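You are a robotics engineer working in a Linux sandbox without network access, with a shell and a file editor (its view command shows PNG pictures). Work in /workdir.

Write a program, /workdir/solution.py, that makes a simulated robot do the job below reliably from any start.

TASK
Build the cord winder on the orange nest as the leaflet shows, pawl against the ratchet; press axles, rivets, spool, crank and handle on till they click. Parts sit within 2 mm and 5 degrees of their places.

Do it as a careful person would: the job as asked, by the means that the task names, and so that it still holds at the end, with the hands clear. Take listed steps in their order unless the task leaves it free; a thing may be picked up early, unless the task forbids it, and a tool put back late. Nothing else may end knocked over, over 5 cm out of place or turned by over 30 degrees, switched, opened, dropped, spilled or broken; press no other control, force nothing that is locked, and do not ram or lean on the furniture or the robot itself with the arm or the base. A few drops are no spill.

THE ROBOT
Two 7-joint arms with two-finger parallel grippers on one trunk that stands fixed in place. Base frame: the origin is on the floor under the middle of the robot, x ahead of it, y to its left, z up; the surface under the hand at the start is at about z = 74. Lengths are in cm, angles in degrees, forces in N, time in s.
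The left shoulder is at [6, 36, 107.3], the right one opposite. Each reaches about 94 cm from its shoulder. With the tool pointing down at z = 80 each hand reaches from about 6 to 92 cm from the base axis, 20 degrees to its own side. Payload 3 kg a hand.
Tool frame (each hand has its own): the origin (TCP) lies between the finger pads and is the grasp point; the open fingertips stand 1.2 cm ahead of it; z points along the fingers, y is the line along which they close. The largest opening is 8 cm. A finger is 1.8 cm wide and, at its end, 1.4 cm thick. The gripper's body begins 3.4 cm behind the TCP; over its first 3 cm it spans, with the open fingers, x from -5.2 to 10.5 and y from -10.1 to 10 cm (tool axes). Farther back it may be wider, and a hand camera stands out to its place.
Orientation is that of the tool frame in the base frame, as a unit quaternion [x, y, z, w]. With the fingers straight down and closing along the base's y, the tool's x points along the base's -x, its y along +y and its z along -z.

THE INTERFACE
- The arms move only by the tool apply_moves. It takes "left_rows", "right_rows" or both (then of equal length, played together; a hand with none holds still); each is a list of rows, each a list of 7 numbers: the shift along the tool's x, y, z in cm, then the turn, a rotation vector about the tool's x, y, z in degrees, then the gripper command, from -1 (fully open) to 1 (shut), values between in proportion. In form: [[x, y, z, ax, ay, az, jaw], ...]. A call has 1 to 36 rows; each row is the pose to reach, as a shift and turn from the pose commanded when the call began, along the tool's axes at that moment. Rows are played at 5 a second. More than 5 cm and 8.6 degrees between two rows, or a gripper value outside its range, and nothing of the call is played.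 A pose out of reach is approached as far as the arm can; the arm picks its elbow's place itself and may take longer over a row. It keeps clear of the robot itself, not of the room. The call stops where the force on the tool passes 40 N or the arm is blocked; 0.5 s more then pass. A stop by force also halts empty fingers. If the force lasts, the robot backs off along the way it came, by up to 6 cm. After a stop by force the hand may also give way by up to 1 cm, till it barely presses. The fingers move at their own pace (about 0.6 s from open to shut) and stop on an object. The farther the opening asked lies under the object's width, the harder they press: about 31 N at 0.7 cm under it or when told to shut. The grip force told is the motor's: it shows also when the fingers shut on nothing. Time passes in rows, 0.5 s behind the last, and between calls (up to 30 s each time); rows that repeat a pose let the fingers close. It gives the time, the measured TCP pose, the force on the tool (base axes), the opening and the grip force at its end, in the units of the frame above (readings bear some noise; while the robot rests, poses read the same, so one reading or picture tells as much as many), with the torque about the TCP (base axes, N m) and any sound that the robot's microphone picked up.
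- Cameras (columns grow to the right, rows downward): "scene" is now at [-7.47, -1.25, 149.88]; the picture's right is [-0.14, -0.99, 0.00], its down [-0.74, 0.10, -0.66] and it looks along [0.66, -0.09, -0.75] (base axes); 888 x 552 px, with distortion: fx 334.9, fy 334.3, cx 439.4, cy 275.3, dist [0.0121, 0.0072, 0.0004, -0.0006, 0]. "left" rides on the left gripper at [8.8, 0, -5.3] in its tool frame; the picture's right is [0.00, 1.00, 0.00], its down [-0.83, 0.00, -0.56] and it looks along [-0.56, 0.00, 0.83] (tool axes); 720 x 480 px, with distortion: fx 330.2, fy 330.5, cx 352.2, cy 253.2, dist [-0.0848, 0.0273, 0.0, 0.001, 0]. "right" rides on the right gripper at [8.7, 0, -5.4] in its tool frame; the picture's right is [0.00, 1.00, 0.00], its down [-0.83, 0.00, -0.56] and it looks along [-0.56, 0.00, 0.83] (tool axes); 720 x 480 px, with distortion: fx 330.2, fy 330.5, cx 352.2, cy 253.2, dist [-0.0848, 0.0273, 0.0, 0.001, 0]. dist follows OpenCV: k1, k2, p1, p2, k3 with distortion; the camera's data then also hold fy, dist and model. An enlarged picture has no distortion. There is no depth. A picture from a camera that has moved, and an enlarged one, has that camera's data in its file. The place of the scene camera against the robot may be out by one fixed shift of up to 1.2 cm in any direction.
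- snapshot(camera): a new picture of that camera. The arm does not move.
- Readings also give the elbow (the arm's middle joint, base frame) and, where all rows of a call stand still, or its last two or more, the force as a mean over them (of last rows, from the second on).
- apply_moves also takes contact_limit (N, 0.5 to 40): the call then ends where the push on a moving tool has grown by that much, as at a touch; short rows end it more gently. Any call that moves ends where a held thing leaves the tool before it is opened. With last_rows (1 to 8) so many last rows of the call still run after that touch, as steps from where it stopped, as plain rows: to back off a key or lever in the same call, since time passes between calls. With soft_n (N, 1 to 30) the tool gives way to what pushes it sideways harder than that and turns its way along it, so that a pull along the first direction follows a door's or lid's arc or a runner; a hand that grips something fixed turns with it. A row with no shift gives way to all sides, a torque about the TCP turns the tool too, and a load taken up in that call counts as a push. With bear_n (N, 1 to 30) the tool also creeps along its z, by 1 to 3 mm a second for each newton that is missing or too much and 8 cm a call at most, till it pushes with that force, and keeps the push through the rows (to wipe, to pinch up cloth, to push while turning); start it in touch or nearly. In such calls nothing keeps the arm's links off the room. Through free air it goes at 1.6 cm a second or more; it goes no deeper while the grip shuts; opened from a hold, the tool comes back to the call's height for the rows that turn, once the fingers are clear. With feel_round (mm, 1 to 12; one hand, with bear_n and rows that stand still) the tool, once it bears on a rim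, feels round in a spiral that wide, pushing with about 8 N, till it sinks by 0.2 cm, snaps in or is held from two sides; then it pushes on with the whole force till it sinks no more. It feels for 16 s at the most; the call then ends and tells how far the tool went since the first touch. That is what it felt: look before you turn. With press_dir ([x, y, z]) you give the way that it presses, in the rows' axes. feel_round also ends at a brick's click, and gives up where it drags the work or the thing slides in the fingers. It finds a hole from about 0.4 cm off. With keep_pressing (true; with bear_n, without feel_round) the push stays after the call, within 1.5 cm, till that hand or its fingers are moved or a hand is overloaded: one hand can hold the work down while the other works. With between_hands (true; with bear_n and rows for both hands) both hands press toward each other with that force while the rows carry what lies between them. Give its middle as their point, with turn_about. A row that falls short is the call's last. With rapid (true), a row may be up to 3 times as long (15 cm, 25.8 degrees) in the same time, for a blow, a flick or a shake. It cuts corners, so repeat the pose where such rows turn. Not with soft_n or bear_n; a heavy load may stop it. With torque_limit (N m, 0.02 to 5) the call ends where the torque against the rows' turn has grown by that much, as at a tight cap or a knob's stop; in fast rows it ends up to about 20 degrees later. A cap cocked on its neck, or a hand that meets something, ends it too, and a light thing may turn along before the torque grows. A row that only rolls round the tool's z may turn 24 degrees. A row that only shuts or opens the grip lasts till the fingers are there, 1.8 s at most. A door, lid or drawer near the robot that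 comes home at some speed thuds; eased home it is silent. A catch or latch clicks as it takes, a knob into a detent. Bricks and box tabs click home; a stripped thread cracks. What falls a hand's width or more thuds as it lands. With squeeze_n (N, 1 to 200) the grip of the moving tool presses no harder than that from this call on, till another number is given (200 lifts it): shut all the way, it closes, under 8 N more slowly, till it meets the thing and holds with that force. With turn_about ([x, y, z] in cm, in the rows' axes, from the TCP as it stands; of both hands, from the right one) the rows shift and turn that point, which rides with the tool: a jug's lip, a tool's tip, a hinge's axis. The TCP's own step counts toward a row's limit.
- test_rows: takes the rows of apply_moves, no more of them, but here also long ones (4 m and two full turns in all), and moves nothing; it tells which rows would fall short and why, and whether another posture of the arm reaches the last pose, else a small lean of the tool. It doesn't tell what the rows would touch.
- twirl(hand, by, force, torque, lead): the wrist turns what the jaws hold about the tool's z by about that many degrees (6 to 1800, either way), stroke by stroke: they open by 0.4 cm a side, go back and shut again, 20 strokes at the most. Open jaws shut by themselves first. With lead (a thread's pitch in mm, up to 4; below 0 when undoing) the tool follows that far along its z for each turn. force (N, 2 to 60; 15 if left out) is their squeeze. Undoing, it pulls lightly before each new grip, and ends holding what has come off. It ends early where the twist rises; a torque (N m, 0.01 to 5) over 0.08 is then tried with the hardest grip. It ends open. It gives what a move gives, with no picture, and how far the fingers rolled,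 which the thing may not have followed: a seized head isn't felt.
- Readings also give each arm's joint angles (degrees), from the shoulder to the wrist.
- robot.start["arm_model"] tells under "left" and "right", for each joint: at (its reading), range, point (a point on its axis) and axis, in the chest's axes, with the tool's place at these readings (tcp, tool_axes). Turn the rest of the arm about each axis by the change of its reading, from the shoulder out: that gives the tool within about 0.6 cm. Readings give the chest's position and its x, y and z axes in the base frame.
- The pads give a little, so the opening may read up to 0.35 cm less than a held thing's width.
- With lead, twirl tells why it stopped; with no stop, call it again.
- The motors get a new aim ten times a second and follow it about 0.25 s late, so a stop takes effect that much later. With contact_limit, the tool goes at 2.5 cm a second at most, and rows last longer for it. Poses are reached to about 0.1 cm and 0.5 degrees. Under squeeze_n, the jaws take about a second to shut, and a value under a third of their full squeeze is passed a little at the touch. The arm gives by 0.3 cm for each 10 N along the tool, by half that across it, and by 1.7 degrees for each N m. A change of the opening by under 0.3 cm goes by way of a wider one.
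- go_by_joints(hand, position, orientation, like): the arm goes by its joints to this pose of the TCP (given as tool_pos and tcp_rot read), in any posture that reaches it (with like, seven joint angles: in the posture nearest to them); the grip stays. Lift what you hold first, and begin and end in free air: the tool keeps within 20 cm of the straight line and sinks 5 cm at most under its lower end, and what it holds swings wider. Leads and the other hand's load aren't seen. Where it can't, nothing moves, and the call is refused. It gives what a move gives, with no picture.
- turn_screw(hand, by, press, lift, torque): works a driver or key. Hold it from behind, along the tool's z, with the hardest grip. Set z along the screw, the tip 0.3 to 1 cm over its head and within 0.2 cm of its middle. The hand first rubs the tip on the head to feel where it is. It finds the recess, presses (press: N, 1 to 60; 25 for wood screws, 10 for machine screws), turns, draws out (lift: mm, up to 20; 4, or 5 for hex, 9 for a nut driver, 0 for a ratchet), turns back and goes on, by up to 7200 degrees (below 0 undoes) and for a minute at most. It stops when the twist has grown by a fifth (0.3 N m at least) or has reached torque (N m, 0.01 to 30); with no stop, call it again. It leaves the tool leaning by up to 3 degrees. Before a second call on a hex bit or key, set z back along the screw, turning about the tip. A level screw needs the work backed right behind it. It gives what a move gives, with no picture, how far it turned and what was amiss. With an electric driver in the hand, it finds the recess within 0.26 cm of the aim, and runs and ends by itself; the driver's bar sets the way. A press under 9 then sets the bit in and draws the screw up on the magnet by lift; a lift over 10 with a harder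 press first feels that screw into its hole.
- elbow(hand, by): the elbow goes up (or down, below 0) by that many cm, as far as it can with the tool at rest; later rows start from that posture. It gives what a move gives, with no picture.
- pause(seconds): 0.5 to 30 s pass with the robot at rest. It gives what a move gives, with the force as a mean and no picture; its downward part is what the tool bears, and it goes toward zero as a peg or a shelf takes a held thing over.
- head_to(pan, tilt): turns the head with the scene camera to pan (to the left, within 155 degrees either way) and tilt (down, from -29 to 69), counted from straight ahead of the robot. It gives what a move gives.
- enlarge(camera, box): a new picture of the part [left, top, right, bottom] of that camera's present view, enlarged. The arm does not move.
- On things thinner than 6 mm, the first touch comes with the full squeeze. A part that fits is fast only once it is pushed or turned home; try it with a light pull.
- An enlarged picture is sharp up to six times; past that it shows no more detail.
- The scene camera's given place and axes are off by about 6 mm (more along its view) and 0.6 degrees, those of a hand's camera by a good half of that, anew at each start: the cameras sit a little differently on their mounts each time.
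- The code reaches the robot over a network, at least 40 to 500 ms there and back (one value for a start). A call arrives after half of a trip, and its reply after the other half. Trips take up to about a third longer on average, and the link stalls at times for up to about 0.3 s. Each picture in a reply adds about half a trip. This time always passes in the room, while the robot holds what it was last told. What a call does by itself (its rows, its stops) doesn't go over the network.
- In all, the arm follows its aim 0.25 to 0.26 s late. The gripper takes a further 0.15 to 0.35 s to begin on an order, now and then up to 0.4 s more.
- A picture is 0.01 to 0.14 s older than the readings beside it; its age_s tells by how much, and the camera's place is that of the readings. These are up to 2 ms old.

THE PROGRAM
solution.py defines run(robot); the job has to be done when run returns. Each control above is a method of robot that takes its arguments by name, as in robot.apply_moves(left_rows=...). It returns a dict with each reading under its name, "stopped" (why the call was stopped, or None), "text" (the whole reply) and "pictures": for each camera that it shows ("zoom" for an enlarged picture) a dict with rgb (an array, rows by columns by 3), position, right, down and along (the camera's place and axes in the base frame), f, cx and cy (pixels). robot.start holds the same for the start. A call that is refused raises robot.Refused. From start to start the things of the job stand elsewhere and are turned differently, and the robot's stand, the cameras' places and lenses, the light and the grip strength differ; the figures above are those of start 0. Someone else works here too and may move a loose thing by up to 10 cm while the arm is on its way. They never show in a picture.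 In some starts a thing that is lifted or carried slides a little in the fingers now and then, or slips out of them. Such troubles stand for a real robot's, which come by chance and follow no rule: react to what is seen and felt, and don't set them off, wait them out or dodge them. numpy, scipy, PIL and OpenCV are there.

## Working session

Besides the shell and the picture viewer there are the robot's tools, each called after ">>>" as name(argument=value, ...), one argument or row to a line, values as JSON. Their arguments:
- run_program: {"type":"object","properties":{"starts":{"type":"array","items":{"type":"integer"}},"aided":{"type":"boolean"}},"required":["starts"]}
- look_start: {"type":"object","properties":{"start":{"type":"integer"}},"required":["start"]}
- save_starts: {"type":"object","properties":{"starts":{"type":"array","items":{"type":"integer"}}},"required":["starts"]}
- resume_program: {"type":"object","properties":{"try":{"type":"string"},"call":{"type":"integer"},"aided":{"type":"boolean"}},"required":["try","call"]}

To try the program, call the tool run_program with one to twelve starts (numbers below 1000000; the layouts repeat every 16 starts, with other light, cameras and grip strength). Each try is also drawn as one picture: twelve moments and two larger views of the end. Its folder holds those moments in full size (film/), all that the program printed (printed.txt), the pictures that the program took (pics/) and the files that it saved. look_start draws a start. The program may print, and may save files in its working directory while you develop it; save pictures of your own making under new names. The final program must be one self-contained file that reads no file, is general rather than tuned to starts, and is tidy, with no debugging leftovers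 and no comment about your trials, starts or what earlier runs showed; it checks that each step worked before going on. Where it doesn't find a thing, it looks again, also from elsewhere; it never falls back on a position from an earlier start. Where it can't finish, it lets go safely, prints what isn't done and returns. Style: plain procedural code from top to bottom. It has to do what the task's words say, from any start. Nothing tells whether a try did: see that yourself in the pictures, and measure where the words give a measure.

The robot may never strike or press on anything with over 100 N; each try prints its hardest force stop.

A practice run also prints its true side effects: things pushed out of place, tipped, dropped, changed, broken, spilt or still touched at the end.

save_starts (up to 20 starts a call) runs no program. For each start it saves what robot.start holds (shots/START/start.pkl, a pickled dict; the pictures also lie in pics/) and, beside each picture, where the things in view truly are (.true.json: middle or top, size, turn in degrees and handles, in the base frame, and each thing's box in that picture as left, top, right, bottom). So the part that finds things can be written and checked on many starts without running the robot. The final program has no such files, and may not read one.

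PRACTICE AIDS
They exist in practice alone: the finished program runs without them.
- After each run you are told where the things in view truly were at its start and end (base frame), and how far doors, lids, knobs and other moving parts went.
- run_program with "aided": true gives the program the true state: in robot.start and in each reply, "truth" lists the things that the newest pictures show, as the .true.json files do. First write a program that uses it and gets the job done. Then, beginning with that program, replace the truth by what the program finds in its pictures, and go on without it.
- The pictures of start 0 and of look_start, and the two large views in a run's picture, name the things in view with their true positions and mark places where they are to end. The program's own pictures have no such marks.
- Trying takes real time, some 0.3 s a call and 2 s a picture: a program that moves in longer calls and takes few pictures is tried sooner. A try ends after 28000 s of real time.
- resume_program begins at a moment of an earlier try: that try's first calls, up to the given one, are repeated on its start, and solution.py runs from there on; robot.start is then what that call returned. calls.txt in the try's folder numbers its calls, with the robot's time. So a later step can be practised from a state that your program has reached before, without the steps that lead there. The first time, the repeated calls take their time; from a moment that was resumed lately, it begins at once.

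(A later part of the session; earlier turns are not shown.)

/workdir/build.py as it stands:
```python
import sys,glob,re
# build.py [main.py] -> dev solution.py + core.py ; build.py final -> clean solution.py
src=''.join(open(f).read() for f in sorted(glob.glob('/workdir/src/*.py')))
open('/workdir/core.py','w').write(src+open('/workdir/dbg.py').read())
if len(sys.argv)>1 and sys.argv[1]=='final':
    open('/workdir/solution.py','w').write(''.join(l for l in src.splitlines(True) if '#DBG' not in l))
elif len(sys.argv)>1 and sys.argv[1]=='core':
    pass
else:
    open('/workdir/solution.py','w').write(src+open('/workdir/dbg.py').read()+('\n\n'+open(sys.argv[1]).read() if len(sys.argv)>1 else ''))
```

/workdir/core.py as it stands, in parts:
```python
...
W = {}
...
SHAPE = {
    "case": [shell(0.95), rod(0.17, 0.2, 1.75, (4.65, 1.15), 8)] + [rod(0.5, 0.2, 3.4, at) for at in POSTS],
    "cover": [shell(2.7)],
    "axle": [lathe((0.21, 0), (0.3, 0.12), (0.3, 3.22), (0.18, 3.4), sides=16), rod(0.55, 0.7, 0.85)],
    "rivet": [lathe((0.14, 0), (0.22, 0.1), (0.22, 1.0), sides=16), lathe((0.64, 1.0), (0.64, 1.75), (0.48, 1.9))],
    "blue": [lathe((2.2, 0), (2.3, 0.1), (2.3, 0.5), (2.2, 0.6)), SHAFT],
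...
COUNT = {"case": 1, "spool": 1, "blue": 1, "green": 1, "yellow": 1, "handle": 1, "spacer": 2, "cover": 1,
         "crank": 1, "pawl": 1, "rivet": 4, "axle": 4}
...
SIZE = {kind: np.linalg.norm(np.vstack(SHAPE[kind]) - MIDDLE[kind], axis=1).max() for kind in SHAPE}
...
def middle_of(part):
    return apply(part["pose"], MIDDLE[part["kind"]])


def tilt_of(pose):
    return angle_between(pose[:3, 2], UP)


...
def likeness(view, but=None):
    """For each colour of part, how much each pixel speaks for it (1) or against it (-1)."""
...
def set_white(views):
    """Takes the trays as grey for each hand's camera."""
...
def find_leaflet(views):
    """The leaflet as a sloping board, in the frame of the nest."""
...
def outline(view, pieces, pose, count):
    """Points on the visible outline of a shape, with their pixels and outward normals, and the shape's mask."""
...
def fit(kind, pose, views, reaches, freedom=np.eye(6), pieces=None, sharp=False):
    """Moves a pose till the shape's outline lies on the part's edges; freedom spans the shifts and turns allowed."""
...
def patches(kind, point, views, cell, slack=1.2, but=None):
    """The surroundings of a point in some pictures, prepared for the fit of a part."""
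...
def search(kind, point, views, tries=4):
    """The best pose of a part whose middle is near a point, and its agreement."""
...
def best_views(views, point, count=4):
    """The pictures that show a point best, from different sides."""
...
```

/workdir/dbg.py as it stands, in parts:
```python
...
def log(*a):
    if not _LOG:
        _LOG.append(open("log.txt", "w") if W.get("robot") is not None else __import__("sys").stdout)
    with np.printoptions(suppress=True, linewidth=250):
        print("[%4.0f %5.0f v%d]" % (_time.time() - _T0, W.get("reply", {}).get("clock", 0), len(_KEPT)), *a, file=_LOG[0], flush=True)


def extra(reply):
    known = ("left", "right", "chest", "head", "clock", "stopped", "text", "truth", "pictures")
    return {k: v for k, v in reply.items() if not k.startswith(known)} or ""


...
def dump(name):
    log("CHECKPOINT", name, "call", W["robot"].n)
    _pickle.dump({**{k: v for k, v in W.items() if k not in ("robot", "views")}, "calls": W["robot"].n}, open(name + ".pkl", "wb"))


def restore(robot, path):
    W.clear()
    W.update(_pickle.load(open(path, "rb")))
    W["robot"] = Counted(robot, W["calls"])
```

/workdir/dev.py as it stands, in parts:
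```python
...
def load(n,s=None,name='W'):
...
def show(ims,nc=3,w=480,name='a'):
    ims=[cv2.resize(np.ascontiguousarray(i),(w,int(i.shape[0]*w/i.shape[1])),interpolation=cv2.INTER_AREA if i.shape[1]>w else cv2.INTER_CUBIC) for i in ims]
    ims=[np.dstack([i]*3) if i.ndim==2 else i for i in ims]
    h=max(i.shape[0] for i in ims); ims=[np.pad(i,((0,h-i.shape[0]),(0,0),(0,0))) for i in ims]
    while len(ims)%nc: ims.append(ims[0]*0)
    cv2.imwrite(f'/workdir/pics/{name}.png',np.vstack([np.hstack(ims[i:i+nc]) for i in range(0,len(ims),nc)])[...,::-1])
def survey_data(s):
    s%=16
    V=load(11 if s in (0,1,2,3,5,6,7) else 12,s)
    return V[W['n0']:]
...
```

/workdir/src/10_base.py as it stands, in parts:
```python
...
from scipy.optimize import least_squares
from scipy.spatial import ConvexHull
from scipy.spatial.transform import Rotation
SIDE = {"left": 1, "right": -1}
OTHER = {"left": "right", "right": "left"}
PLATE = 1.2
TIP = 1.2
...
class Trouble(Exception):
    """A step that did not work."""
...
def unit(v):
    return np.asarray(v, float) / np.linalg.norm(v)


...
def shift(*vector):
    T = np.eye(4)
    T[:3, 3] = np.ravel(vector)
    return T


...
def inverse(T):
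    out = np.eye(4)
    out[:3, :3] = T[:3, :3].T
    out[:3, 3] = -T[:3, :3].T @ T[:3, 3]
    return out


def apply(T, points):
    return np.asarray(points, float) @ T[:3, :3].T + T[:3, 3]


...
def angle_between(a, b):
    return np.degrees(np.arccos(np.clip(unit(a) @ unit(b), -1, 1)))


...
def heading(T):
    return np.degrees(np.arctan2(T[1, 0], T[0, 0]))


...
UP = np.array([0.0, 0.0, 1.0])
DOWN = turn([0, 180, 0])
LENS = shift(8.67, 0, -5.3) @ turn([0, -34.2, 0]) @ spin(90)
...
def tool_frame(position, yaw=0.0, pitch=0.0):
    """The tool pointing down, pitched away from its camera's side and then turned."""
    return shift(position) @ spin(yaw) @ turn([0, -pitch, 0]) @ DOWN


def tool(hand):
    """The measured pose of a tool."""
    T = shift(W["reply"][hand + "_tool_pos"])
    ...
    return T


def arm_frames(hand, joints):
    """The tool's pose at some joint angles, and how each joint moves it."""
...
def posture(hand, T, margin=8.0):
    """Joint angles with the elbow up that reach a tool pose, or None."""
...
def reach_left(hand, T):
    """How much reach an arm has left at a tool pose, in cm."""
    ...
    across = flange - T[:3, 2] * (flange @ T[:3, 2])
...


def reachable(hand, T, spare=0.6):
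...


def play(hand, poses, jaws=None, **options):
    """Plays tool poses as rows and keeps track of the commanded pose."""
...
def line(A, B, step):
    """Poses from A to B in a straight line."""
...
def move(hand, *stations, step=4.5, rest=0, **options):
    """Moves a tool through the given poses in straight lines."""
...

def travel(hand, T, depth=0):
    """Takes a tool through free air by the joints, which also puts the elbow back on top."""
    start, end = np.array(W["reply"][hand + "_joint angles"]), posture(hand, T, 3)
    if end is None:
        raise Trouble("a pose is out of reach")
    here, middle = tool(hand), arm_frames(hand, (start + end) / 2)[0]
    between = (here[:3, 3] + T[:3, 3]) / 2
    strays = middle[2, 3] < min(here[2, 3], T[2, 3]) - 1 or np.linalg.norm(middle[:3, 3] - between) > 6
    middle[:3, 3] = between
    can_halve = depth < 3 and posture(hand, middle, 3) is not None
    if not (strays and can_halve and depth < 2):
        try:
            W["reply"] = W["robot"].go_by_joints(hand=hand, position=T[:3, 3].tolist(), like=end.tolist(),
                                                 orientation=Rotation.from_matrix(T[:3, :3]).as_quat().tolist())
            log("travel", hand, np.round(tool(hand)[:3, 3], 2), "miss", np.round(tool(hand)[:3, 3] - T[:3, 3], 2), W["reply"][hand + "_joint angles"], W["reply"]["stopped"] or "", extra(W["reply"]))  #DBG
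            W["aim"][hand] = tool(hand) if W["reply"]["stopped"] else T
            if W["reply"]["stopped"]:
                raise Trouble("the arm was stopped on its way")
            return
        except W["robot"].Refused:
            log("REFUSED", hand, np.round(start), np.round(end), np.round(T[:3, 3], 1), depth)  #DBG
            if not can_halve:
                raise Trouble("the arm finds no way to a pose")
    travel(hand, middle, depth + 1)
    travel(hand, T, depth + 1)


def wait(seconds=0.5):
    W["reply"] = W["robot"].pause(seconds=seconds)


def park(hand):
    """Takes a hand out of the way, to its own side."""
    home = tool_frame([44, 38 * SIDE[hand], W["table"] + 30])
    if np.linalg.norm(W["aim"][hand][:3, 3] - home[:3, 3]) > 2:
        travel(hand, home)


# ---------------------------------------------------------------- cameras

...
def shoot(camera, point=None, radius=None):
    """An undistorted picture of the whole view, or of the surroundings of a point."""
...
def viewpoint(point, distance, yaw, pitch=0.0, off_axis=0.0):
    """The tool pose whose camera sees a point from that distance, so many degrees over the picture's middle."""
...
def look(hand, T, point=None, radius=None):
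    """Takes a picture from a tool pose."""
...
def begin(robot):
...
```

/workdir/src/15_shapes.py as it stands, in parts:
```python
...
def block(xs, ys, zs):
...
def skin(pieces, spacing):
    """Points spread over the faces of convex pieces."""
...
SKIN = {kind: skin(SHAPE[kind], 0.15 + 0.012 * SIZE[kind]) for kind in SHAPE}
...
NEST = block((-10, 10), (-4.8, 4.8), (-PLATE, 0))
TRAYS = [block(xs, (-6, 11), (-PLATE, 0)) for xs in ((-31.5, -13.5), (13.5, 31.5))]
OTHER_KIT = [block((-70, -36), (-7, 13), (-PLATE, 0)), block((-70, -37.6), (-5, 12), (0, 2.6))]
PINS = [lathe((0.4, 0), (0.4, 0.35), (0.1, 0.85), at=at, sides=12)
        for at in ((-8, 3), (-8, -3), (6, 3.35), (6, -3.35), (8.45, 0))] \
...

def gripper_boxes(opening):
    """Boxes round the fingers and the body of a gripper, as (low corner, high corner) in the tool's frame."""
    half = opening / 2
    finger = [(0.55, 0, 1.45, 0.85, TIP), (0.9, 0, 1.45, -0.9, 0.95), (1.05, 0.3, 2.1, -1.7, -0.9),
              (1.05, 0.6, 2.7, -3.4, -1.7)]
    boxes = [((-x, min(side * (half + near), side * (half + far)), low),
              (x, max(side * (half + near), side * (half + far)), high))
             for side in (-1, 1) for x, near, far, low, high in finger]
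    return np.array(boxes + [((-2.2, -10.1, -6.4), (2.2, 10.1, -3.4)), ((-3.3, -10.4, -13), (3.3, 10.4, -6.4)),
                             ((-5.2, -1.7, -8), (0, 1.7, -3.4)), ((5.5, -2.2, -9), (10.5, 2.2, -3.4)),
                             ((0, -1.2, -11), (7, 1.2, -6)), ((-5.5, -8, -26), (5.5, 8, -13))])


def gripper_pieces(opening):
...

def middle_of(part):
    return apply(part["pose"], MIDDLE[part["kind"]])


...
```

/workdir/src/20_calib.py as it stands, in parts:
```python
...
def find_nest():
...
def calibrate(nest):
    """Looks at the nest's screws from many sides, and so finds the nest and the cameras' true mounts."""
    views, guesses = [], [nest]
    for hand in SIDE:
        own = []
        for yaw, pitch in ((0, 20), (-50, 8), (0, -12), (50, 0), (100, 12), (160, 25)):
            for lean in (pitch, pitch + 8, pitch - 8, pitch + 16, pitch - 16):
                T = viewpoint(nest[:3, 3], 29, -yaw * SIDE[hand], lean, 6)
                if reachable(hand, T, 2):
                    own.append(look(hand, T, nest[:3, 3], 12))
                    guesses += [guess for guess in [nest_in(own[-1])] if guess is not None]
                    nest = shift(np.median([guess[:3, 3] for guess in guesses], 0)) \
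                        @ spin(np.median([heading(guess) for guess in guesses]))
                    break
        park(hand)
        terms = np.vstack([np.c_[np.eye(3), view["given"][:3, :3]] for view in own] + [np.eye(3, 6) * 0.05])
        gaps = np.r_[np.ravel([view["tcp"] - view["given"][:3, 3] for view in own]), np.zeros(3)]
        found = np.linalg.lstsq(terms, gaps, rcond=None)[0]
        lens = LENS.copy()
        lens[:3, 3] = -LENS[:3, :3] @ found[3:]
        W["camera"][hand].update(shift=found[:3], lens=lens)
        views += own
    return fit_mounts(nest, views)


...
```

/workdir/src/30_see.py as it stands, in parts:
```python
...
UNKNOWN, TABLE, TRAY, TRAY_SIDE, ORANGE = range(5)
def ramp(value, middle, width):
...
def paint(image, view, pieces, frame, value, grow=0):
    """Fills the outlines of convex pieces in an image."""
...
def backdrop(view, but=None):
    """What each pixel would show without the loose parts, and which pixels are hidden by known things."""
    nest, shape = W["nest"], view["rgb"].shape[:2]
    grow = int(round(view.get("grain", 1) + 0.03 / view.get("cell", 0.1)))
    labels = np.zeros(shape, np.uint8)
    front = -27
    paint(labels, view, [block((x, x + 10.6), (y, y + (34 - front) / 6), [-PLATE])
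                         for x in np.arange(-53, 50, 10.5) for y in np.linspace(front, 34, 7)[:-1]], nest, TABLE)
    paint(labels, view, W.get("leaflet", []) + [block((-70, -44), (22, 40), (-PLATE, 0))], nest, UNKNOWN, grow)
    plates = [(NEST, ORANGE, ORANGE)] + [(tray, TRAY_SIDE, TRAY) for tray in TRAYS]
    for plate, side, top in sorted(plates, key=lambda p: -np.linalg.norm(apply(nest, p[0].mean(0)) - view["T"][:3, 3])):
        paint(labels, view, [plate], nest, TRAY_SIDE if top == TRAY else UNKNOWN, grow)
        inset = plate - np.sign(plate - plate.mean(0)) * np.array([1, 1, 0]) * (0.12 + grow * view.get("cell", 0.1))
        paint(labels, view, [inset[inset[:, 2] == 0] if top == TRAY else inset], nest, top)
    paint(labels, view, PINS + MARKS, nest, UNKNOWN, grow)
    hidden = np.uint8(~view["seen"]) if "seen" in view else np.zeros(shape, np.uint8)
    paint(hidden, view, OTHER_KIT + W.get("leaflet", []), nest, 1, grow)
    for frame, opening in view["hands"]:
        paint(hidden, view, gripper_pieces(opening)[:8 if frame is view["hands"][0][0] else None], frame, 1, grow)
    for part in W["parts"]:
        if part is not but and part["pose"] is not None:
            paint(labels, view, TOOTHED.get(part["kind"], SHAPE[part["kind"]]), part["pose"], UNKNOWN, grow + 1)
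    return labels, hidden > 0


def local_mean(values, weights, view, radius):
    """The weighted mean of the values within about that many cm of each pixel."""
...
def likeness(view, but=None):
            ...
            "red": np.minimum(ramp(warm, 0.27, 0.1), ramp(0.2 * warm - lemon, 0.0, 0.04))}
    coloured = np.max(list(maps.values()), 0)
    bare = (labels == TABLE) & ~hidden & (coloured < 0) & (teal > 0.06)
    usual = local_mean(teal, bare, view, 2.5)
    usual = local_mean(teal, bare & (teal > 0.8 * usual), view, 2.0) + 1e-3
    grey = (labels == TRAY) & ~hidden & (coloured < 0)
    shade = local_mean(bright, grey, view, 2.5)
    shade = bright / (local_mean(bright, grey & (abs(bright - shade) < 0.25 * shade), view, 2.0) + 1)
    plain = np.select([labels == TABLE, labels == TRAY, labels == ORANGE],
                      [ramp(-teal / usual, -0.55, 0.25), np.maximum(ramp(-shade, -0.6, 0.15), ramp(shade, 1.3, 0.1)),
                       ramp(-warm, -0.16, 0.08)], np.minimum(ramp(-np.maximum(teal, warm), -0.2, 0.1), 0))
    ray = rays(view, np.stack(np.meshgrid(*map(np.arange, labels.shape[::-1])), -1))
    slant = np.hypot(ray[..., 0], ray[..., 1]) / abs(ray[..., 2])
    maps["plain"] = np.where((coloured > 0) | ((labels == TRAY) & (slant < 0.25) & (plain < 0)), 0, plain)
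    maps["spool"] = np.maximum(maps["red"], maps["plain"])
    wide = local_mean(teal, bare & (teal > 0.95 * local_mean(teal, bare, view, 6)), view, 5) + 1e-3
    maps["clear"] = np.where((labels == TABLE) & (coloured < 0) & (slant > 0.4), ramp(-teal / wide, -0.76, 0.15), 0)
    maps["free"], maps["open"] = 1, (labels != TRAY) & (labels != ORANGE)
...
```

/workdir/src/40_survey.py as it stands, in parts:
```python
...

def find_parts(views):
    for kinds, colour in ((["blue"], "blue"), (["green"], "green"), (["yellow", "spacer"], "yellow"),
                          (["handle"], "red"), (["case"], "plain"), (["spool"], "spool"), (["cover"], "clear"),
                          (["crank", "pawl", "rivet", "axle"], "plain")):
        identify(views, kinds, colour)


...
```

```bash
cd /workdir && cat >> dev.py <<'E'
def overlay(v,kind,pose,pieces=None,size=240):
    k=size/v['rgb'].shape[1]
    im=cv2.resize(np.ascontiguousarray((255*(v['rgb']/255.)**0.75).astype(np.uint8)),None,fx=k,fy=k,interpolation=cv2.INTER_CUBIC)
    lk=cv2.resize(np.dstack([np.uint8(127+127*v['like'])]*3),None,fx=k,fy=k,interpolation=cv2.INTER_NEAREST)
    if pose is not None:
        _,px,_,_=outline(v,pieces or SHAPE[kind],pose,400)
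        for p in (px+0.5)*k-0.5:
            for a in (im,lk): cv2.circle(a,(int(p[0]*16),int(p[1]*16)),8,(255,0,255),-1,shift=4)
    return im,lk
def survey_state(s):
    V=survey_data(s); W.update(pickle.load(open(f'pics/W{s}.pkl','rb')))
    return V
E
cat > t.py <<'E'
from dev import *
import sys
ims=[]
for a in sys.argv[1:]:
    s,k,i=a.split(','); V=survey_state(int(s))
    p=[p for p in W['parts'] if p['kind']==k][int(i)]
    for v in V: v['maps']=likeness(v,p)
    pt=middle_of(p); P=patches(k,pt,best_views(V,pt),0.05+0.005*SIZE[k],but=p)
    o=[overlay(v,k,p['pose'],size=180) for v in P]
    while len(o)<4: o.append((o[0][0]*0,o[0][0]*0))
    ims+=[x[0] for x in o]+[x[1] for x in o]; print(a,pt,tilt_of(p['pose']),p['score'])
show(ims,8,180)
E
python3 t.py 0,spacer,0 0,spacer,1 0,rivet,1 0,rivet,3 0,spool,0 3,spool,0 9,crank,0
```

```text
0,spacer,0 [49.921 11.68  74.57 ] 83.14983643073468 0.7969001016583445
0,spacer,1 [57.921  4.819 75.867] 95.63948864742824 0.6985075084045274
0,rivet,1 [ 57.131 -14.383  74.671] 174.8200958582782 0.7971492094344445
0,rivet,3 [45.745 27.65  75.282] 26.287108548669543 0.5865360665767141
0,spool,0 [ 74.71  -33.962  75.268] 173.71899361893475 0.865608983494592
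3,spool,0 [ 63.6   -28.216  76.322] 22.09982781453292 0.7527383233847109
9,crank,0 [ 78.148 -40.196  75.312] 168.20602709306826 0.8053515181496858
```

View /workdir/pics/a.png

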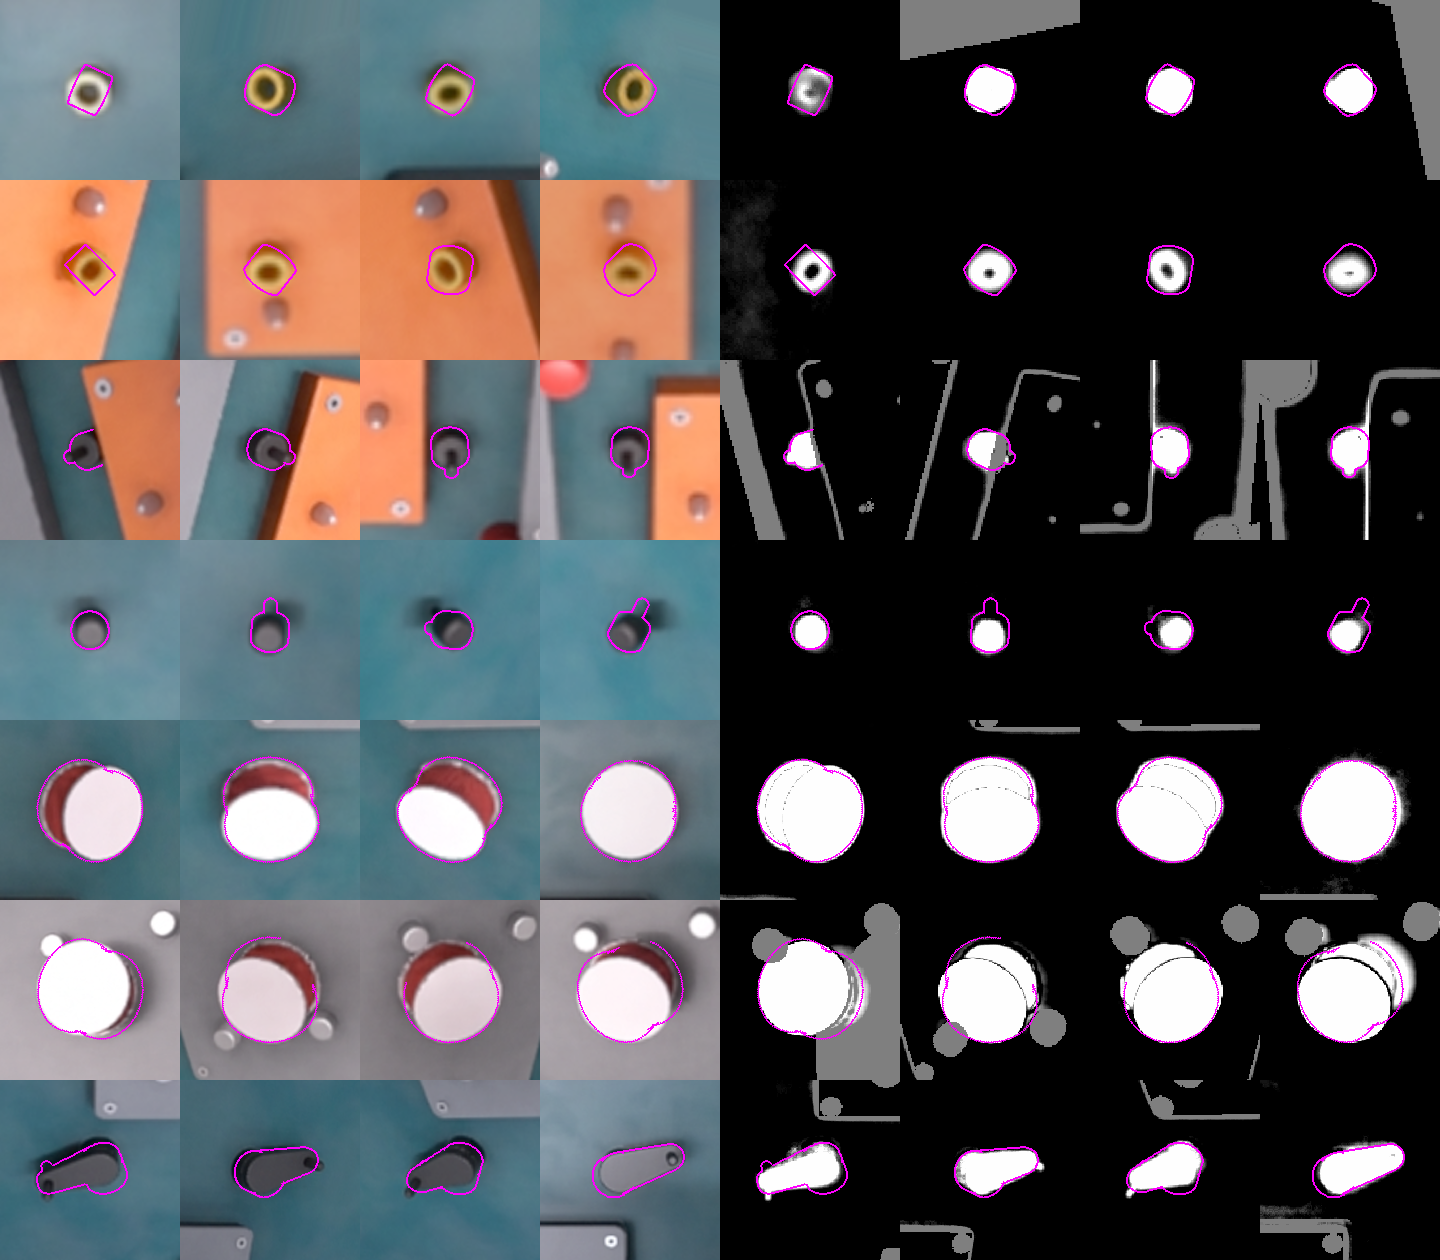

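```bash
cd /workdir
python3 - <<'E'
p='src/15_shapes.py'; s=open(p).read()
a=s.index("def gripper_boxes"); b=s.index("def middle_of")
s=s[:a].rstrip()+'''

# The gripper, in the frame of the tool: one finger with its pad at y = 0, and the body.
PAD = np.array([(side * (0.45 + 0.45 * np.cos(a)), TIP - 0.45 + 0.45 * np.sin(a))
                for side in (-1, 1) for a in np.radians([0, 22, 45, 68, 90])] + [(-0.9, -0.9), (0.9, -0.9)])
FINGER = [np.array([(x, y, z) for x, z in PAD for y in (0, 1.42)]), block((-1.05, 1.05), (0.3, 2.1), (-1.7, -0.9)),
          block((-1.05, 1.05), (0.6, 2.7), (-3.4, -1.7))]
BODY = [block((-2.2, 2.2), (-10.1, 10.1), (-6.4, -3.4)), block((-3.3, 3.3), (-10.4, 10.4), (-13, -6.4)),
        block((-5.2, 0), (-1.7, 1.7), (-8, -3.4)), block((5.5, 10.5), (-2.2, 2.2), (-9, -3.4)),
        block((0, 7), (-1.2, 1.2), (-11, -6)), block((-5.5, 5.5), (-8, 8), (-26, -13))]
FINGER_SKIN = np.vstack([FINGER[0], skin(FINGER[:1], 0.33), skin(FINGER[1:], 0.7)])
BODY_SKIN = np.vstack(BODY + [skin(BODY[:-1], 1.5), skin(BODY[-1:], 4)])


def fingers(points, opening):
    return [(points + [0, opening / 2, 0]) * [1, side, 1] for side in (-1, 1)]


def gripper_skin(opening):
    return np.vstack(fingers(FINGER_SKIN, opening) + [BODY_SKIN])


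'''+s[b:]
open(p,'w').write(s)

p='src/30_see.py'; s=open(p).read()
s=s.replace('''    for frame, opening in view["hands"]:
        paint(hidden, view, gripper_pieces(opening)[:8 if frame is view["hands"][0][0] else None], frame, 1, grow)
''','''    for (frame, opening), body in zip(view["hands"], ([], BODY)):
        paint(hidden, view, [side for piece in FINGER for side in fingers(piece, opening)] + body, frame, 1, grow + 2)
''')
s=s.replace('''    plain = np.select([labels == TABLE, labels == TRAY, labels == ORANGE],
                      [ramp(-teal / usual, -0.55, 0.25), np''','''    dark = ramp(-bright / (local_mean(bright, bare, view, 2.0) + 1), -0.4, 0.12)
    plain = np.select([labels == TABLE, labels == TRAY, labels == ORANGE],
                      [np.maximum(ramp(-teal / usual, -0.55, 0.25), dark), np''')
open(p,'w').write(s)
E
cat > src/33_room.py <<'E'


# ---------------------------------------------------------------- room to move in

def cells(points):
    """Where points lie in the maps of the bench, which have cells of 1 mm."""
    index = np.clip(((points[..., :2] - [19.95, -75.05]) * 10).astype(np.int32), 0, [999, 1499])
    return index[..., 0], index[..., 1]


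def map_ground():
    """The heights of the table and of all that is fixed; the bench ends on the right."""
    nest, ground = W["nest"], np.full((1000, 1500), W["table"], np.float32)
    for piece in [NEST, *TRAYS, *OTHER_KIT, *PINS]:
        corners = apply(nest, piece)
        cv2.fillConvexPoly(ground, cv2.convexHull(np.stack(cells(corners)[::-1], -1)), corners[:, 2].max())
    x, y = np.meshgrid(20 + np.arange(1000) / 10, np.arange(1500) / 10 - 75, indexing="ij")
    normal, foot = W["board"][:3, 1], W["board"][:3, 3]
    slope = foot[2] - ((x - foot[0] + 0.5) * normal[0] + (y - foot[1]) * normal[1]) / normal[2]
    W["ground"] = np.float32(np.where(y < nest[1, 3] - 57, 200, np.maximum(ground, np.minimum(slope, W["table"] + 32))))


def relief(but=None):
    """The heights of everything on the bench, widened by each of the margins."""
    heights = W["ground"].copy()
    for part in W["parts"]:
        if part is not but and part["pose"] is not None and "hand" not in part:
            points = apply(part["pose"], SKIN[part["kind"]])
            np.maximum.at(heights, cells(points), points[:, 2])
    return {margin: cv2.dilate(heights, cv2.getStructuringElement(cv2.MORPH_ELLIPSE, (int(20 * margin) + 1,) * 2))
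            for margin in (0.1, 0.2, 0.4, 0.8, 1.5)}


def headroom(points, heights):
    return (points[..., 2] - heights[cells(points)]).min(-1)


def clearance(T, openings, room):
    """The widest sideways margin that the fingers have at a tool pose, or 0 where the gripper does not fit."""
    if headroom(apply(T, BODY_SKIN), room[0.8]) < 0.4:
        return 0
    points = apply(T, np.vstack([side for opening in openings for side in fingers(FINGER_SKIN, opening)]))
    return next((margin for margin in (0.8, 0.4, 0.2, 0.1) if headroom(points, room[margin]) > 0.08), 0)


def held(hand):
    return next((part for part in W["parts"] if part.get("hand") == hand), None)


def bulk(hand):
    """Points on a gripper and on what it holds, in the frame of the tool."""
    part = held(hand)
    load = [apply(inverse(part["grip"]), SKIN[part["kind"]][::7])] if part else []
    return np.vstack([gripper_skin(W["reply"][hand + "_grip_width"])] + load)


def gap_between(points, others):
    return min(cKDTree(others).query(points, distance_upper_bound=6)[0].min(), 6)


def way_is_free(hand, A, B, room):
    """Whether the way by the joints from A to B passes over everything and clear of the other hand."""
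    start, end = posture(hand, A, 3), posture(hand, B, 3)
    if start is None or end is None:
        return False
    own, other = bulk(hand)[::2], apply(tool(OTHER[hand]), bulk(OTHER[hand])[::2])
    shares = np.linspace(0, 1, 4 + int(np.abs(end - start).max() / 8))
    points = np.vstack([apply(arm_frames(hand, start + (end - start) * share)[0], own) for share in shares])
    return headroom(points, room[1.5]) > 1.5 and gap_between(points, other) > 1.5


def go(hand, T, room=None):
    """Takes a tool to a pose in free air, over whatever is in the way."""
    room, here = room or relief(), W["aim"][hand]
    for rise in (0, 2, 4, 6, 9, 12, 16, 22):
        height = min(here[2, 3], T[2, 3]) + rise
        A, B = (shift(0, 0, max(height - end[2, 3], 0)) @ end for end in (here, T))
        middle = shift((A[:3, 3] + B[:3, 3]) / 2 - [3, 0, 0] + UP * rise / 4)
        middle[:3, :3] = arm_frames(hand, np.mean([posture(hand, end, -90) for end in (A, B)], 0))[0][:3, :3] \
            if all(posture(hand, end, -90) is not None for end in (A, B)) else DOWN[:3, :3]
        for stations in ([A, B], [A, middle, B]):
            if all(way_is_free(hand, *leg, room) for leg in zip(stations, stations[1:])):
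                if A[2, 3] > here[2, 3] + 0.05:
                    move(hand, A)
                for station in stations[1:] + [T] * bool(B[2, 3] > T[2, 3] + 0.05):
                    travel(hand, station)
                return
    raise Trouble("the hand finds no free way")
E
sed -i 's/from scipy.spatial import ConvexHull/from scipy.spatial import ConvexHull, cKDTree/' src/10_base.py
python3 build.py core; python3 - <<'E'
from dev import *
print(len(FINGER_SKIN),len(BODY_SKIN),{k:len(v) for k,v in SKIN.items()})
V=survey_state(0); t=time.time(); map_ground(); print(time.time()-t); t=time.time(); r=relief(); print(time.time()-t)
T=tool_frame([60,0,80]); t=time.time()
for i in range(100): clearance(T,(1,3),r)
print((time.time()-t)/100); t=time.time()
for i in range(100): posture('left',T)
print((time.time()-t)/100)
show([np.uint8(np.clip((r[0.1]-73)*40,0,255))[::-1,::-1]],1,1100)
E
```

```text
606 1350 {'case': 9483, 'cover': 10267, 'axle': 684, 'rivet': 604, 'blue': 3782, 'yellow': 3325, 'green': 3027, 'pawl': 1120, 'spacer': 550, 'crank': 2447, 'spool': 6531, 'handle': 1736}
0.3208322525024414
0.14935898780822754
0.00026937246322631834
0.0064712071418762205
```

View /workdir/pics/a.png

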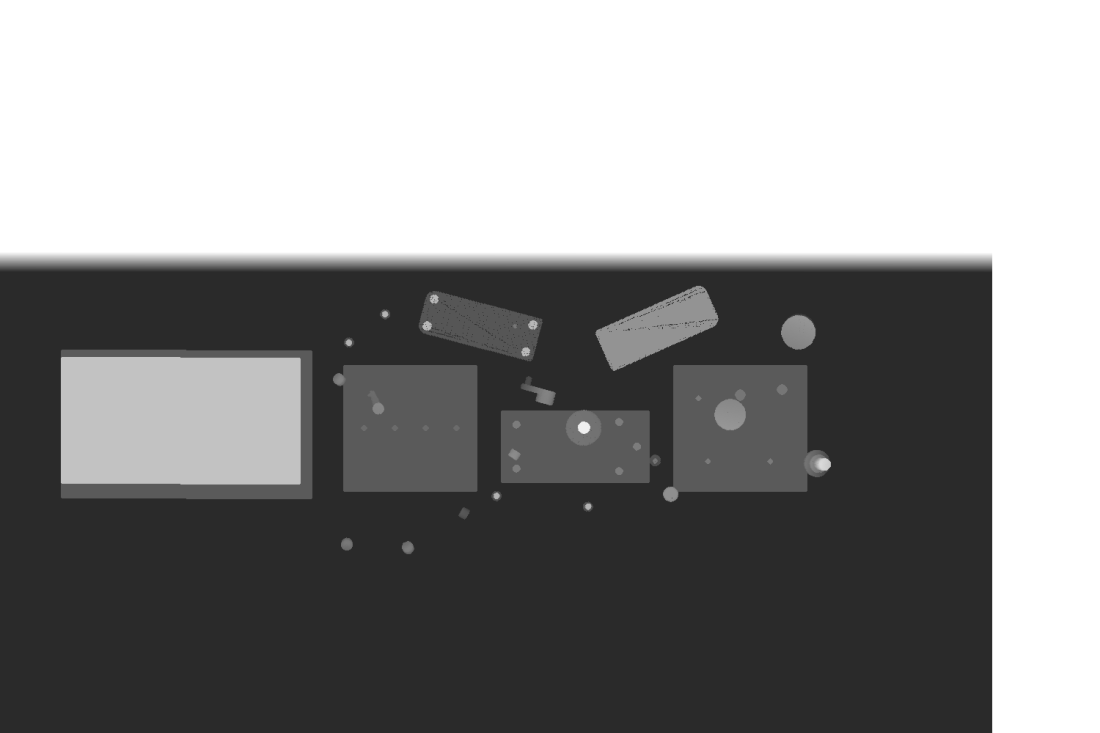

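```bash
cd /workdir && python3 - <<'E'
p='src/10_base.py'; s=open(p).read()
a=s.index("def travel"); b=s.index("def wait")
s=s[:a]+'''def halfway(hand, start, end):
    """The posture halfway along the straight line between two, and whether the way by the joints strays from it."""
    A, B, middle = (arm_frames(hand, joints)[0] for joints in (start, end, (start + end) / 2))
    between = (A[:3, 3] + B[:3, 3]) / 2
    strays = middle[2, 3] < min(A[2, 3], B[2, 3]) - 1 or np.linalg.norm(middle[:3, 3] - between) > 6
    middle[:3, 3] = between
    return posture(hand, middle, 3), strays


def route(hand, start, end, depth=2):
    """The postures by way of which the tool keeps near the straight line."""
    middle, strays = halfway(hand, start, end)
    if middle is None or not strays or depth == 0:
        return [end]
    return route(hand, start, middle, depth - 1) + route(hand, middle, end, depth - 1)


def joints_of(hand):
    return np.array(W["reply"][hand + "_joint angles"])


def take_posture(hand, joints, T, depth=3):
    """Takes a tool to a pose by the joints, in halves where the robot refuses the whole way."""
    try:
        W["reply"] = W["robot"].go_by_joints(hand=hand, position=T[:3, 3].tolist(), like=joints.tolist(),
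                                             orientation=Rotation.from_matrix(T[:3, :3]).as_quat().tolist())
    except W["robot"].Refused as refusal:
        log("REFUSED", hand, np.round(joints_of(hand)), np.round(joints), np.round(T[:3, 3], 1), depth, refusal)  #DBG
        middle = halfway(hand, joints_of(hand), joints)[0]
        if middle is None or depth == 0:
            raise Trouble("the arm finds no way to a pose") from refusal
        take_posture(hand, middle, arm_frames(hand, middle)[0], depth - 1)
        return take_posture(hand, joints, T, depth - 1)
    log("travel", hand, np.round(tool(hand)[:3, 3], 2), "miss", np.round(tool(hand)[:3, 3] - T[:3, 3], 2), np.int32(joints_of(hand)), "w", W["reply"][hand + "_grip_width"], W["reply"]["stopped"] or "", extra(W["reply"]))  #DBG
    W["aim"][hand] = tool(hand) if W["reply"]["stopped"] else T
    if W["reply"]["stopped"]:
        raise Trouble("the arm was stopped on its way")


def travel(hand, T):
    """Takes a tool through free air by the joints, which also puts the elbow back on top."""
    end = posture(hand, T, 3)
    if end is None:
        raise Trouble("a pose is out of reach")
    for joints in route(hand, joints_of(hand), end)[:-1]:
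        take_posture(hand, joints, arm_frames(hand, joints)[0])
    take_posture(hand, end, T)


'''+s[b:]
a=s.index("def park"); b=s.index("# ---------------------------------------------------------------- cameras")
s=s[:a]+'''def park(hand, by=travel):
    """Takes a hand out of the way, to its own side."""
    home = tool_frame([44, 38 * SIDE[hand], W["table"] + 30])
    if np.linalg.norm(W["aim"][hand][:3, 3] - home[:3, 3]) > 2:
        by(hand, home)


'''+s[b:]
open(p,'w').write(s)
p='src/33_room.py'; s=open(p).read()
a=s.index("def way_is_free")
s=s[:a]+'''def way_is_free(hand, A, B, room):
    """Whether the way by the joints from A to B passes over everything and clear of the other hand."""
    start, end = posture(hand, A, 3), posture(hand, B, 3)
    if start is None or end is None:
        return False
    stations = [start] + route(hand, start, end)
    way = np.vstack([np.linspace(a, b, 3 + int(np.abs(b - a).max() / 6)) for a, b in zip(stations, stations[1:])])
    own, other = bulk(hand)[::2], apply(tool(OTHER[hand]), bulk(OTHER[hand])[::2])
    points = np.vstack([apply(arm_frames(hand, joints)[0], own) for joints in way])
    return headroom(points, room[1.5]) > 1.2 and gap_between(points, other) > 1.5


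def go(hand, T, room=None):
    """Takes a tool to a pose in free air, over whatever is in the way."""
    room, here = room or relief(), W["aim"][hand]
    for rise in (0, 2, 4, 6, 9, 12, 16, 22, 30):
        height = min(here[2, 3], T[2, 3]) + rise
        A, B = (shift(0, 0, max(height - end[2, 3], 0)) @ end for end in (here, T))
        if way_is_free(hand, A, B, room):
            if A[2, 3] > here[2, 3] + 0.05:
                move(hand, A)
            travel(hand, B)
            if B[2, 3] > T[2, 3] + 0.05:
                travel(hand, T)
            return
    raise Trouble("the hand finds no free way")


def jaws(hand, opening, **options):
    """Opens or shuts a gripper where it is."""
    if opening != W["opening"][hand]:
        play(hand, [W["aim"][hand]] * 2, [opening] * 2, **options)
'''
s=s.replace("def jaws(","def set_jaws(")
open(p,'w').write(s)
E
cat > src/37_inspect.py <<'E'


# ---------------------------------------------------------------- close looks

def sight_lines(point, radius, eye):
    """Points on the lines from round a point toward a camera."""
    across = unit(np.cross(eye - point, UP + 0.01)) * radius
    return np.array([point + across * side + unit(eye - point) * length
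                     for side in (-1, 0, 1) for length in np.arange(radius + 0.3, 9, 0.3)])


def plan_views(hand, point, size, count, room, taken=()):
    """Tool poses from which a hand's camera sees a point well, from different sides."""
    offers, floor = [], W["table"] + 7
    for yaw in range(-165, 180, 15):
        for pitch, slant in ((0, 40), (-12, 48), (-24, 48), (12, 28)):
            for distance in (16 + size, 19 + size, 23 + size):
                T = viewpoint(point, distance, yaw, pitch, 34.2 - pitch - slant)
                points = apply(T, gripper_skin(8)[::3])
                if points[:, 2].min() > floor and headroom(points, room[1.5]) > 2:
                    eye = (T @ LENS)[:3, 3]
                    lines = sight_lines(point, 0.5 * min(size, 2), eye)
                    blocked = (room[0.1][cells(lines)] > lines[:, 2]).reshape(3, -1).any(1).mean()
                    if reach_left(hand, T) > 1.5:
                        offers.append((T, eye - point, 0.8 * blocked + abs(slant - 45) / 80 + distance / 40))
                    break
    chosen, sides = [], [view["T"][:3, 3] - point for view in taken]
    while offers and len(chosen) < count:
        worth = [min([angle_between(side, other) for other in sides] + [65]) / 65 - cost for _, side, cost in offers]
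        T, side, _ = offers.pop(int(np.argmax(worth)))
        if posture(hand, T) is not None:
            chosen.append(T)
            sides.append(side)
    chosen.sort(key=lambda T: posture(hand, T)[6])
    rolls = [abs(posture(hand, T)[6] - joints_of(hand)[6]) for T in chosen]
    return chosen[::-1] if chosen and rolls[-1] < rolls[0] else chosen


def nearer_hand(point):
    return min(SIDE, key=lambda hand: np.linalg.norm(point - W["shoulder"][hand]))


def close_views(point, size, count, but=None, hand=None):
    """Enlarged pictures of the surroundings of a point from different sides."""
    hand = hand or nearer_hand(point)
    park(OTHER[hand], go)
    room, views = relief(), []
    for T in plan_views(hand, point, size, count, relief(but)):
        go(hand, T, room)
        set_jaws(hand, 8.0)
        wait()
        views.append(shoot(hand, point, size + 1.8))
    if len(views) < min(count, 2):
        raise Trouble("a place cannot be seen from near")
    return views
E
python3 - <<'E'
p='/workdir/src/20_calib.py'; s=open(p).read()
s=s.replace('''        for yaw, pitch in ((0, 20), (-50, 8), (0, -12), (50, 0), (100, 12), (160, 25)):
            for lean in (pitch, pitch + 8, pitch - 8, pitch + 16, pitch - 16):
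                T = viewpoint(nest[:3, 3], 29, -yaw * SIDE[hand], lean, 6)
''','''        for yaw, pitch, aside, over in ((0, 20, 0, 6), (-50, 8, 0, 6), (0, -12, 0, 6), (0, 0, 10, 18), (0, 0, -10, 0),
                                        (50, 0, 0, 6), (100, 12, 0, 6), (160, 25, 0, 6), (180, 0, 10, 20)):
            for lean in (pitch, pitch + 8, pitch - 8, pitch + 16, pitch - 16):
                T = viewpoint(nest[:3, 3] + [0, aside * SIDE[hand], 0], 29, -yaw * SIDE[hand], lean, over)
''')
open(p,'w').write(s)
p='/workdir/src/40_survey.py'; s=open(p).read()
s=s.replace('''def find_parts(views):''','''def survey():
    """Pictures of the whole bench."""
    views = []
    for hand in SIDE:
        park(OTHER[hand])
        for ahead, aside, yaw, pitch in ((-20, 32, 0, 0), (-20, 10, 0, 0), (0, 10, 0, 0), (0, 32, 0, 0),
                                         (12, 32, 180, -12), (12, 10, 180, -12), (-6, 10, 180, -12), (-6, 32, 180, -12)):
            T = tool_frame(W["nest"][:3, 3] + [ahead, aside * SIDE[hand], 22], -yaw * SIDE[hand], pitch)
            while not reachable(hand, T, 2) and T[0, 3] > 40:
                T[0, 3] -= 1
            views.append(look(hand, T))
    return views


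def find_parts(views):''')
open(p,'w').write(s)
E
cat > m.py <<'E'
def run(robot):
    begin(robot)
    W["nest"] = calibrate(find_nest())
    W["table"] = W["nest"][2, 3] - PLATE
    log("nest", W["nest"][:3, 3], heading(W["nest"]))
    W["n0"] = len(_KEPT)
    views = survey()
    W["parts"] = [{"kind": k, "pose": None} for k in COUNT for _ in range(COUNT[k])]
    set_white(views); find_leaflet(views); map_ground(); find_parts(views)
    dump("surveyed")
    for p in sorted([p for p in W["parts"] if p["pose"] is not None], key=lambda p: middle_of(p)[1]):
        n = len(_KEPT)
        try:
            close_views(middle_of(p), SIZE[p["kind"]], 3, p)
        except Trouble as e:
            log("TROUBLE", e); print(p["kind"], e)
        p["seen"] = (n, len(_KEPT))
    for h in SIDE: park(h, go)
    dump("W")
    print(round(heading(W["nest"]), 2), W["nest"][:3, 3].round(2))
E
sed -i 's/if k not in ("robot", "views")/if k not in ("robot", "views", "ground")/; s/^    W\["robot"\] = Counted(robot, W\["calls"\])/&\n    if "board" in W: map_ground()/' dbg.py
python3 build.py m.py; (python3 ev_survey.py 0 3 10 > pics/e1.txt 2>&1 &  python3 ev_survey.py 11 14 9 > pics/e2.txt 2>&1; wait); cat pics/e1.txt pics/e2.txt
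```

```text
0 36s spacer@[49.9, 11.7] e0.2 tilt0+83 yaw+0 s0.80; spacer@[57.9, 4.8] e0.3 tilt0+84 yaw+0 s0.70; sp 174 0.87; ha 1 0.91; cr 89 0.86
3 37s spacer@[57.0, -8.6] e0.2 tilt0+85 yaw+0 s0.59; spacer@[47.0, -17.0] e0.2 tilt0+35 yaw+0 s0.86; axle@[48.6, 32.9] e17.7 tilt0+1 yaw+0 s0.71; sp 22 0.75; ha 1 0.85; cr 2 0.86
10 33s spacer@[63.1, 4.1] e0.1 tilt0+88 yaw+0 s0.48; spacer@[74.2, 7.7] e0.2 tilt0+25 yaw+0 s0.86; sp 33 0.76; ha 2 0.87; cr 1 0.84
11 37s pawl@[84.1, 25.3] e0.1 tilt0+13 yaw+2 s0.78; spacer@[88.4, 15.3] e0.2 tilt0+32 yaw+0 s0.84; spacer@[56.4, 18.2] e0.2 tilt0+37 yaw+0 s0.85; axle@[53.9, 22.2] e23.9 tilt0+1 yaw+0 s0.75; sp 4 0.89; ha 0 0.89; cr 4 0.87
14 38s pawl@[56.6, 24.4] e16.0 tilt0+17 yaw+174 s0.88; spacer@[59.8, 28.7] e0.1 tilt0+89 yaw+0 s0.85; spacer@[51.3, 11.9] e0.2 tilt0+33 yaw+0 s0.84; rivet@[66.7, 36.4] e15.7 tilt0+177 yaw+0 s0.63; sp 176 0.89; ha 174 0.71; cr 27 0.85
9 31s spacer@[69.9, -10.2] e0.2 tilt0+13 yaw+0 s0.79; sp 22 0.74; ha 1 0.86; cr 6 0.85
```

```bash
cd /workdir && (python3 ev_survey.py 3 | grep -E "axle|rivet" | cut -c16- > pics/e1.txt 2>&1 &  python3 ev_survey.py 14 | grep -E "pawl|rivet|crank" | cut -c16- > pics/e2.txt 2>&1; wait); cat pics/e1.txt; echo; cat pics/e2.txt
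cat > t.py <<'E'
from dev import *
import sys
ims=[]
for a in sys.argv[1:]:
    s,k,x,y,z=a.split(','); V=survey_state(int(s)); pt=np.array([x,y,z],float)
    W['parts']=[p for p in W['parts'] if p['pose'] is not None and np.linalg.norm(middle_of(p)-pt)>2]
    for v in V: v['maps']=likeness(v)
    P=patches(k,pt,best_views(V,pt),0.05+0.005*SIZE[k]); sc,pose=search(k,pt,P)
    o=[overlay(v,k,pose,size=180) for v in P]
    while len(o)<4: o.append((o[0][0]*0,o[0][0]*0))
    ims+=[x[0] for x in o]+[x[1] for x in o]; print(a,sc,tilt_of(pose))
show(ims,8,180)
E
python3 t.py 3,axle,48.6,32.9,75.7 11,axle,53.9,22.2,75.7 14,pawl,56.6,24.4,75.8 14,rivet,66.7,36.4,75.2 14,handle,0,0,0 2>&1 | tail -4; python3 t.py 3,axle,48.6,32.9,75.7 11,axle,53.9,22.2,75.7 14,pawl,56.6,24.4,75.8 14,rivet,66.7,36.4,75.2
```

```text
 offer rivet [65.5 20.3 75.8] 2.9 0.57 165
 offer axle [65.5 20.3 75.8] 2.9 0.46 103
 offer rivet [63.7  8.2 75.3] 2.0 0.58 6
 offer axle [63.7  8.2 75.3] 2.0 0.87 1
 offer rivet [77.3 17.4 75.5] 2.0 0.58 15
 offer axle [77.3 17.4 75.5] 2.0 0.89 1
 offer rivet [49.9 13.2 75.2] 1.8 0.82 2
 offer axle [49.9 13.2 75.2] 1.8 0.6 8
 offer rivet [68.4 -2.2 75.2] 1.7 0.83 9
 offer axle [68.4 -2.2 75.2] 1.7 0.64 3
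 offer rivet [77.7 30.8 75.2] 1.6 0.81 2
 offer axle [77.7 30.8 75.2] 1.6 0.54 5
 offer rivet [71.6 22.5 75.3] 1.5 0.83 2
 offer axle [71.6 22.5 75.3] 1.5 0.59 5
 offer rivet [38.6 18.2 74.7] 0.9 0.42 41
 offer axle [38.6 18.2 74.7] 0.9 0.73 1
 offer rivet [48.6 32.8 74.7] 0.8 0.43 104
 offer axle [48.6 32.8 74.7] 0.8 0.71 1
 offer rivet [48.6 32.9 76.9] 0.3 0.11 163
 offer axle [48.6 32.9 76.9] 0.3 0.7 1
 offer rivet [38.7 18.3 77.1] 0.2 0.1 26
 offer axle [38.7 18.3 77.1] 0.2 0.71 1
 offer rivet [73.6 13.3 78.3] 0.1 -0.11 95
 offer axle [73.6 13.3 78.3] 0.1 -0.08 92
7.0, -8.6] e0.2 tilt0+85 yaw+0 s0.59; spacer@[47.0, -17.0] e0.2 tilt0+35 yaw+0 s0.86; axle@[48.6, 32.9] e17.7 tilt0+1 yaw+0 s0.71; sp 22 0.75; ha 1 0.85; cr 2 0.86

 offer crank [ 71.3 -30.7  75.1] 15.0 0.85 27
 offer crank [66.8 36.5 75.2] 2.9 0.35 88
 offer pawl [66.8 36.5 75.2] 2.9 0.88 17
 offer rivet [66.8 36.5 75.2] 2.9 0.84 12
 offer crank [72.3 21.7 74.5] 2.2 0.18 103
 offer pawl [72.3 21.7 74.5] 2.2 0.58 13
 offer rivet [72.3 21.7 74.5] 2.2 0.42 81
 offer crank [66.3 12.5 75.5] 2.1 0.16 87
 offer pawl [66.3 12.5 75.5] 2.1 0.46 15
 offer rivet [66.3 12.5 75.5] 2.1 0.55 176
 offer crank [56.2 24.8 75.8] 2.0 0.65 89
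 offer pawl [56.2 24.8 75.8] 2.0 0.79 7
 offer rivet [56.2 24.8 75.8] 2.0 0.63 177
 offer crank [52.6  6.8 75.1] 1.8 0.17 89
 offer pawl [52.6  6.8 75.1] 1.8 0.48 9
 offer rivet [52.6  6.8 75.1] 1.8 0.86 4
 offer crank [60.9 13.2 75.2] 1.8 0.11 106
 offer pawl [60.9 13.2 75.2] 1.8 0.39 34
 offer rivet [60.9 13.2 75.2] 1.8 0.8 2
 offer crank [73.4 32.9 75.5] 1.6 0.16 93
 offer pawl [73.4 32.9 75.5] 1.6 0.35 34
 offer rivet [73.4 32.9 75.5] 1.6 0.51 16
 offer crank [70.3 10.2 75.3] 1.5 0.16 82
 offer pawl [70.3 10.2 75.3] 1.5 0.39 13
 offer rivet [70.3 10.2 75.3] 1.5 0.81 3
 offer pawl [39.7  4.  75.3] 1.3 0.3 16
 offer rivet [39.7  4.  75.3] 1.3 0.46 94
 offer pawl [63.6 17.5 75.5] 0.9 0.38 7
 offer rivet [63.6 17.5 75.5] 0.9 0.33 77
.6, 24.4] e16.0 tilt0+17 yaw+174 s0.88; spacer@[59.8, 28.7] e0.1 tilt0+89 yaw+0 s0.85; spacer@[51.3, 11.9] e0.2 tilt0+33 yaw+0 s0.84; rivet@[66.7, 36.4] e15.7 tilt0+177 yaw+0 s0.63; sp 176 0.89; ha 174 0.71; cr 27 0.85
11,axle,53.9,22.2,75.7 0.739942494035089 1.124591873529519
14,pawl,56.6,24.4,75.8 0.7787098304245703 7.80171591777896
14,rivet,66.7,36.4,75.2 0.8368091749549817 13.328350375431633
14,handle,0,0,0 -22.528545165558278 0.0
3,axle,48.6,32.9,75.7 0.7027025971657276 0.9108859563504307
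11,axle,53.9,22.2,75.7 0.739942494035089 1.124591873529519
14,pawl,56.6,24.4,75.8 0.7787098304245703 7.80171591777896
14,rivet,66.7,36.4,75.2 0.8368091749549817 13.328350375431633
```

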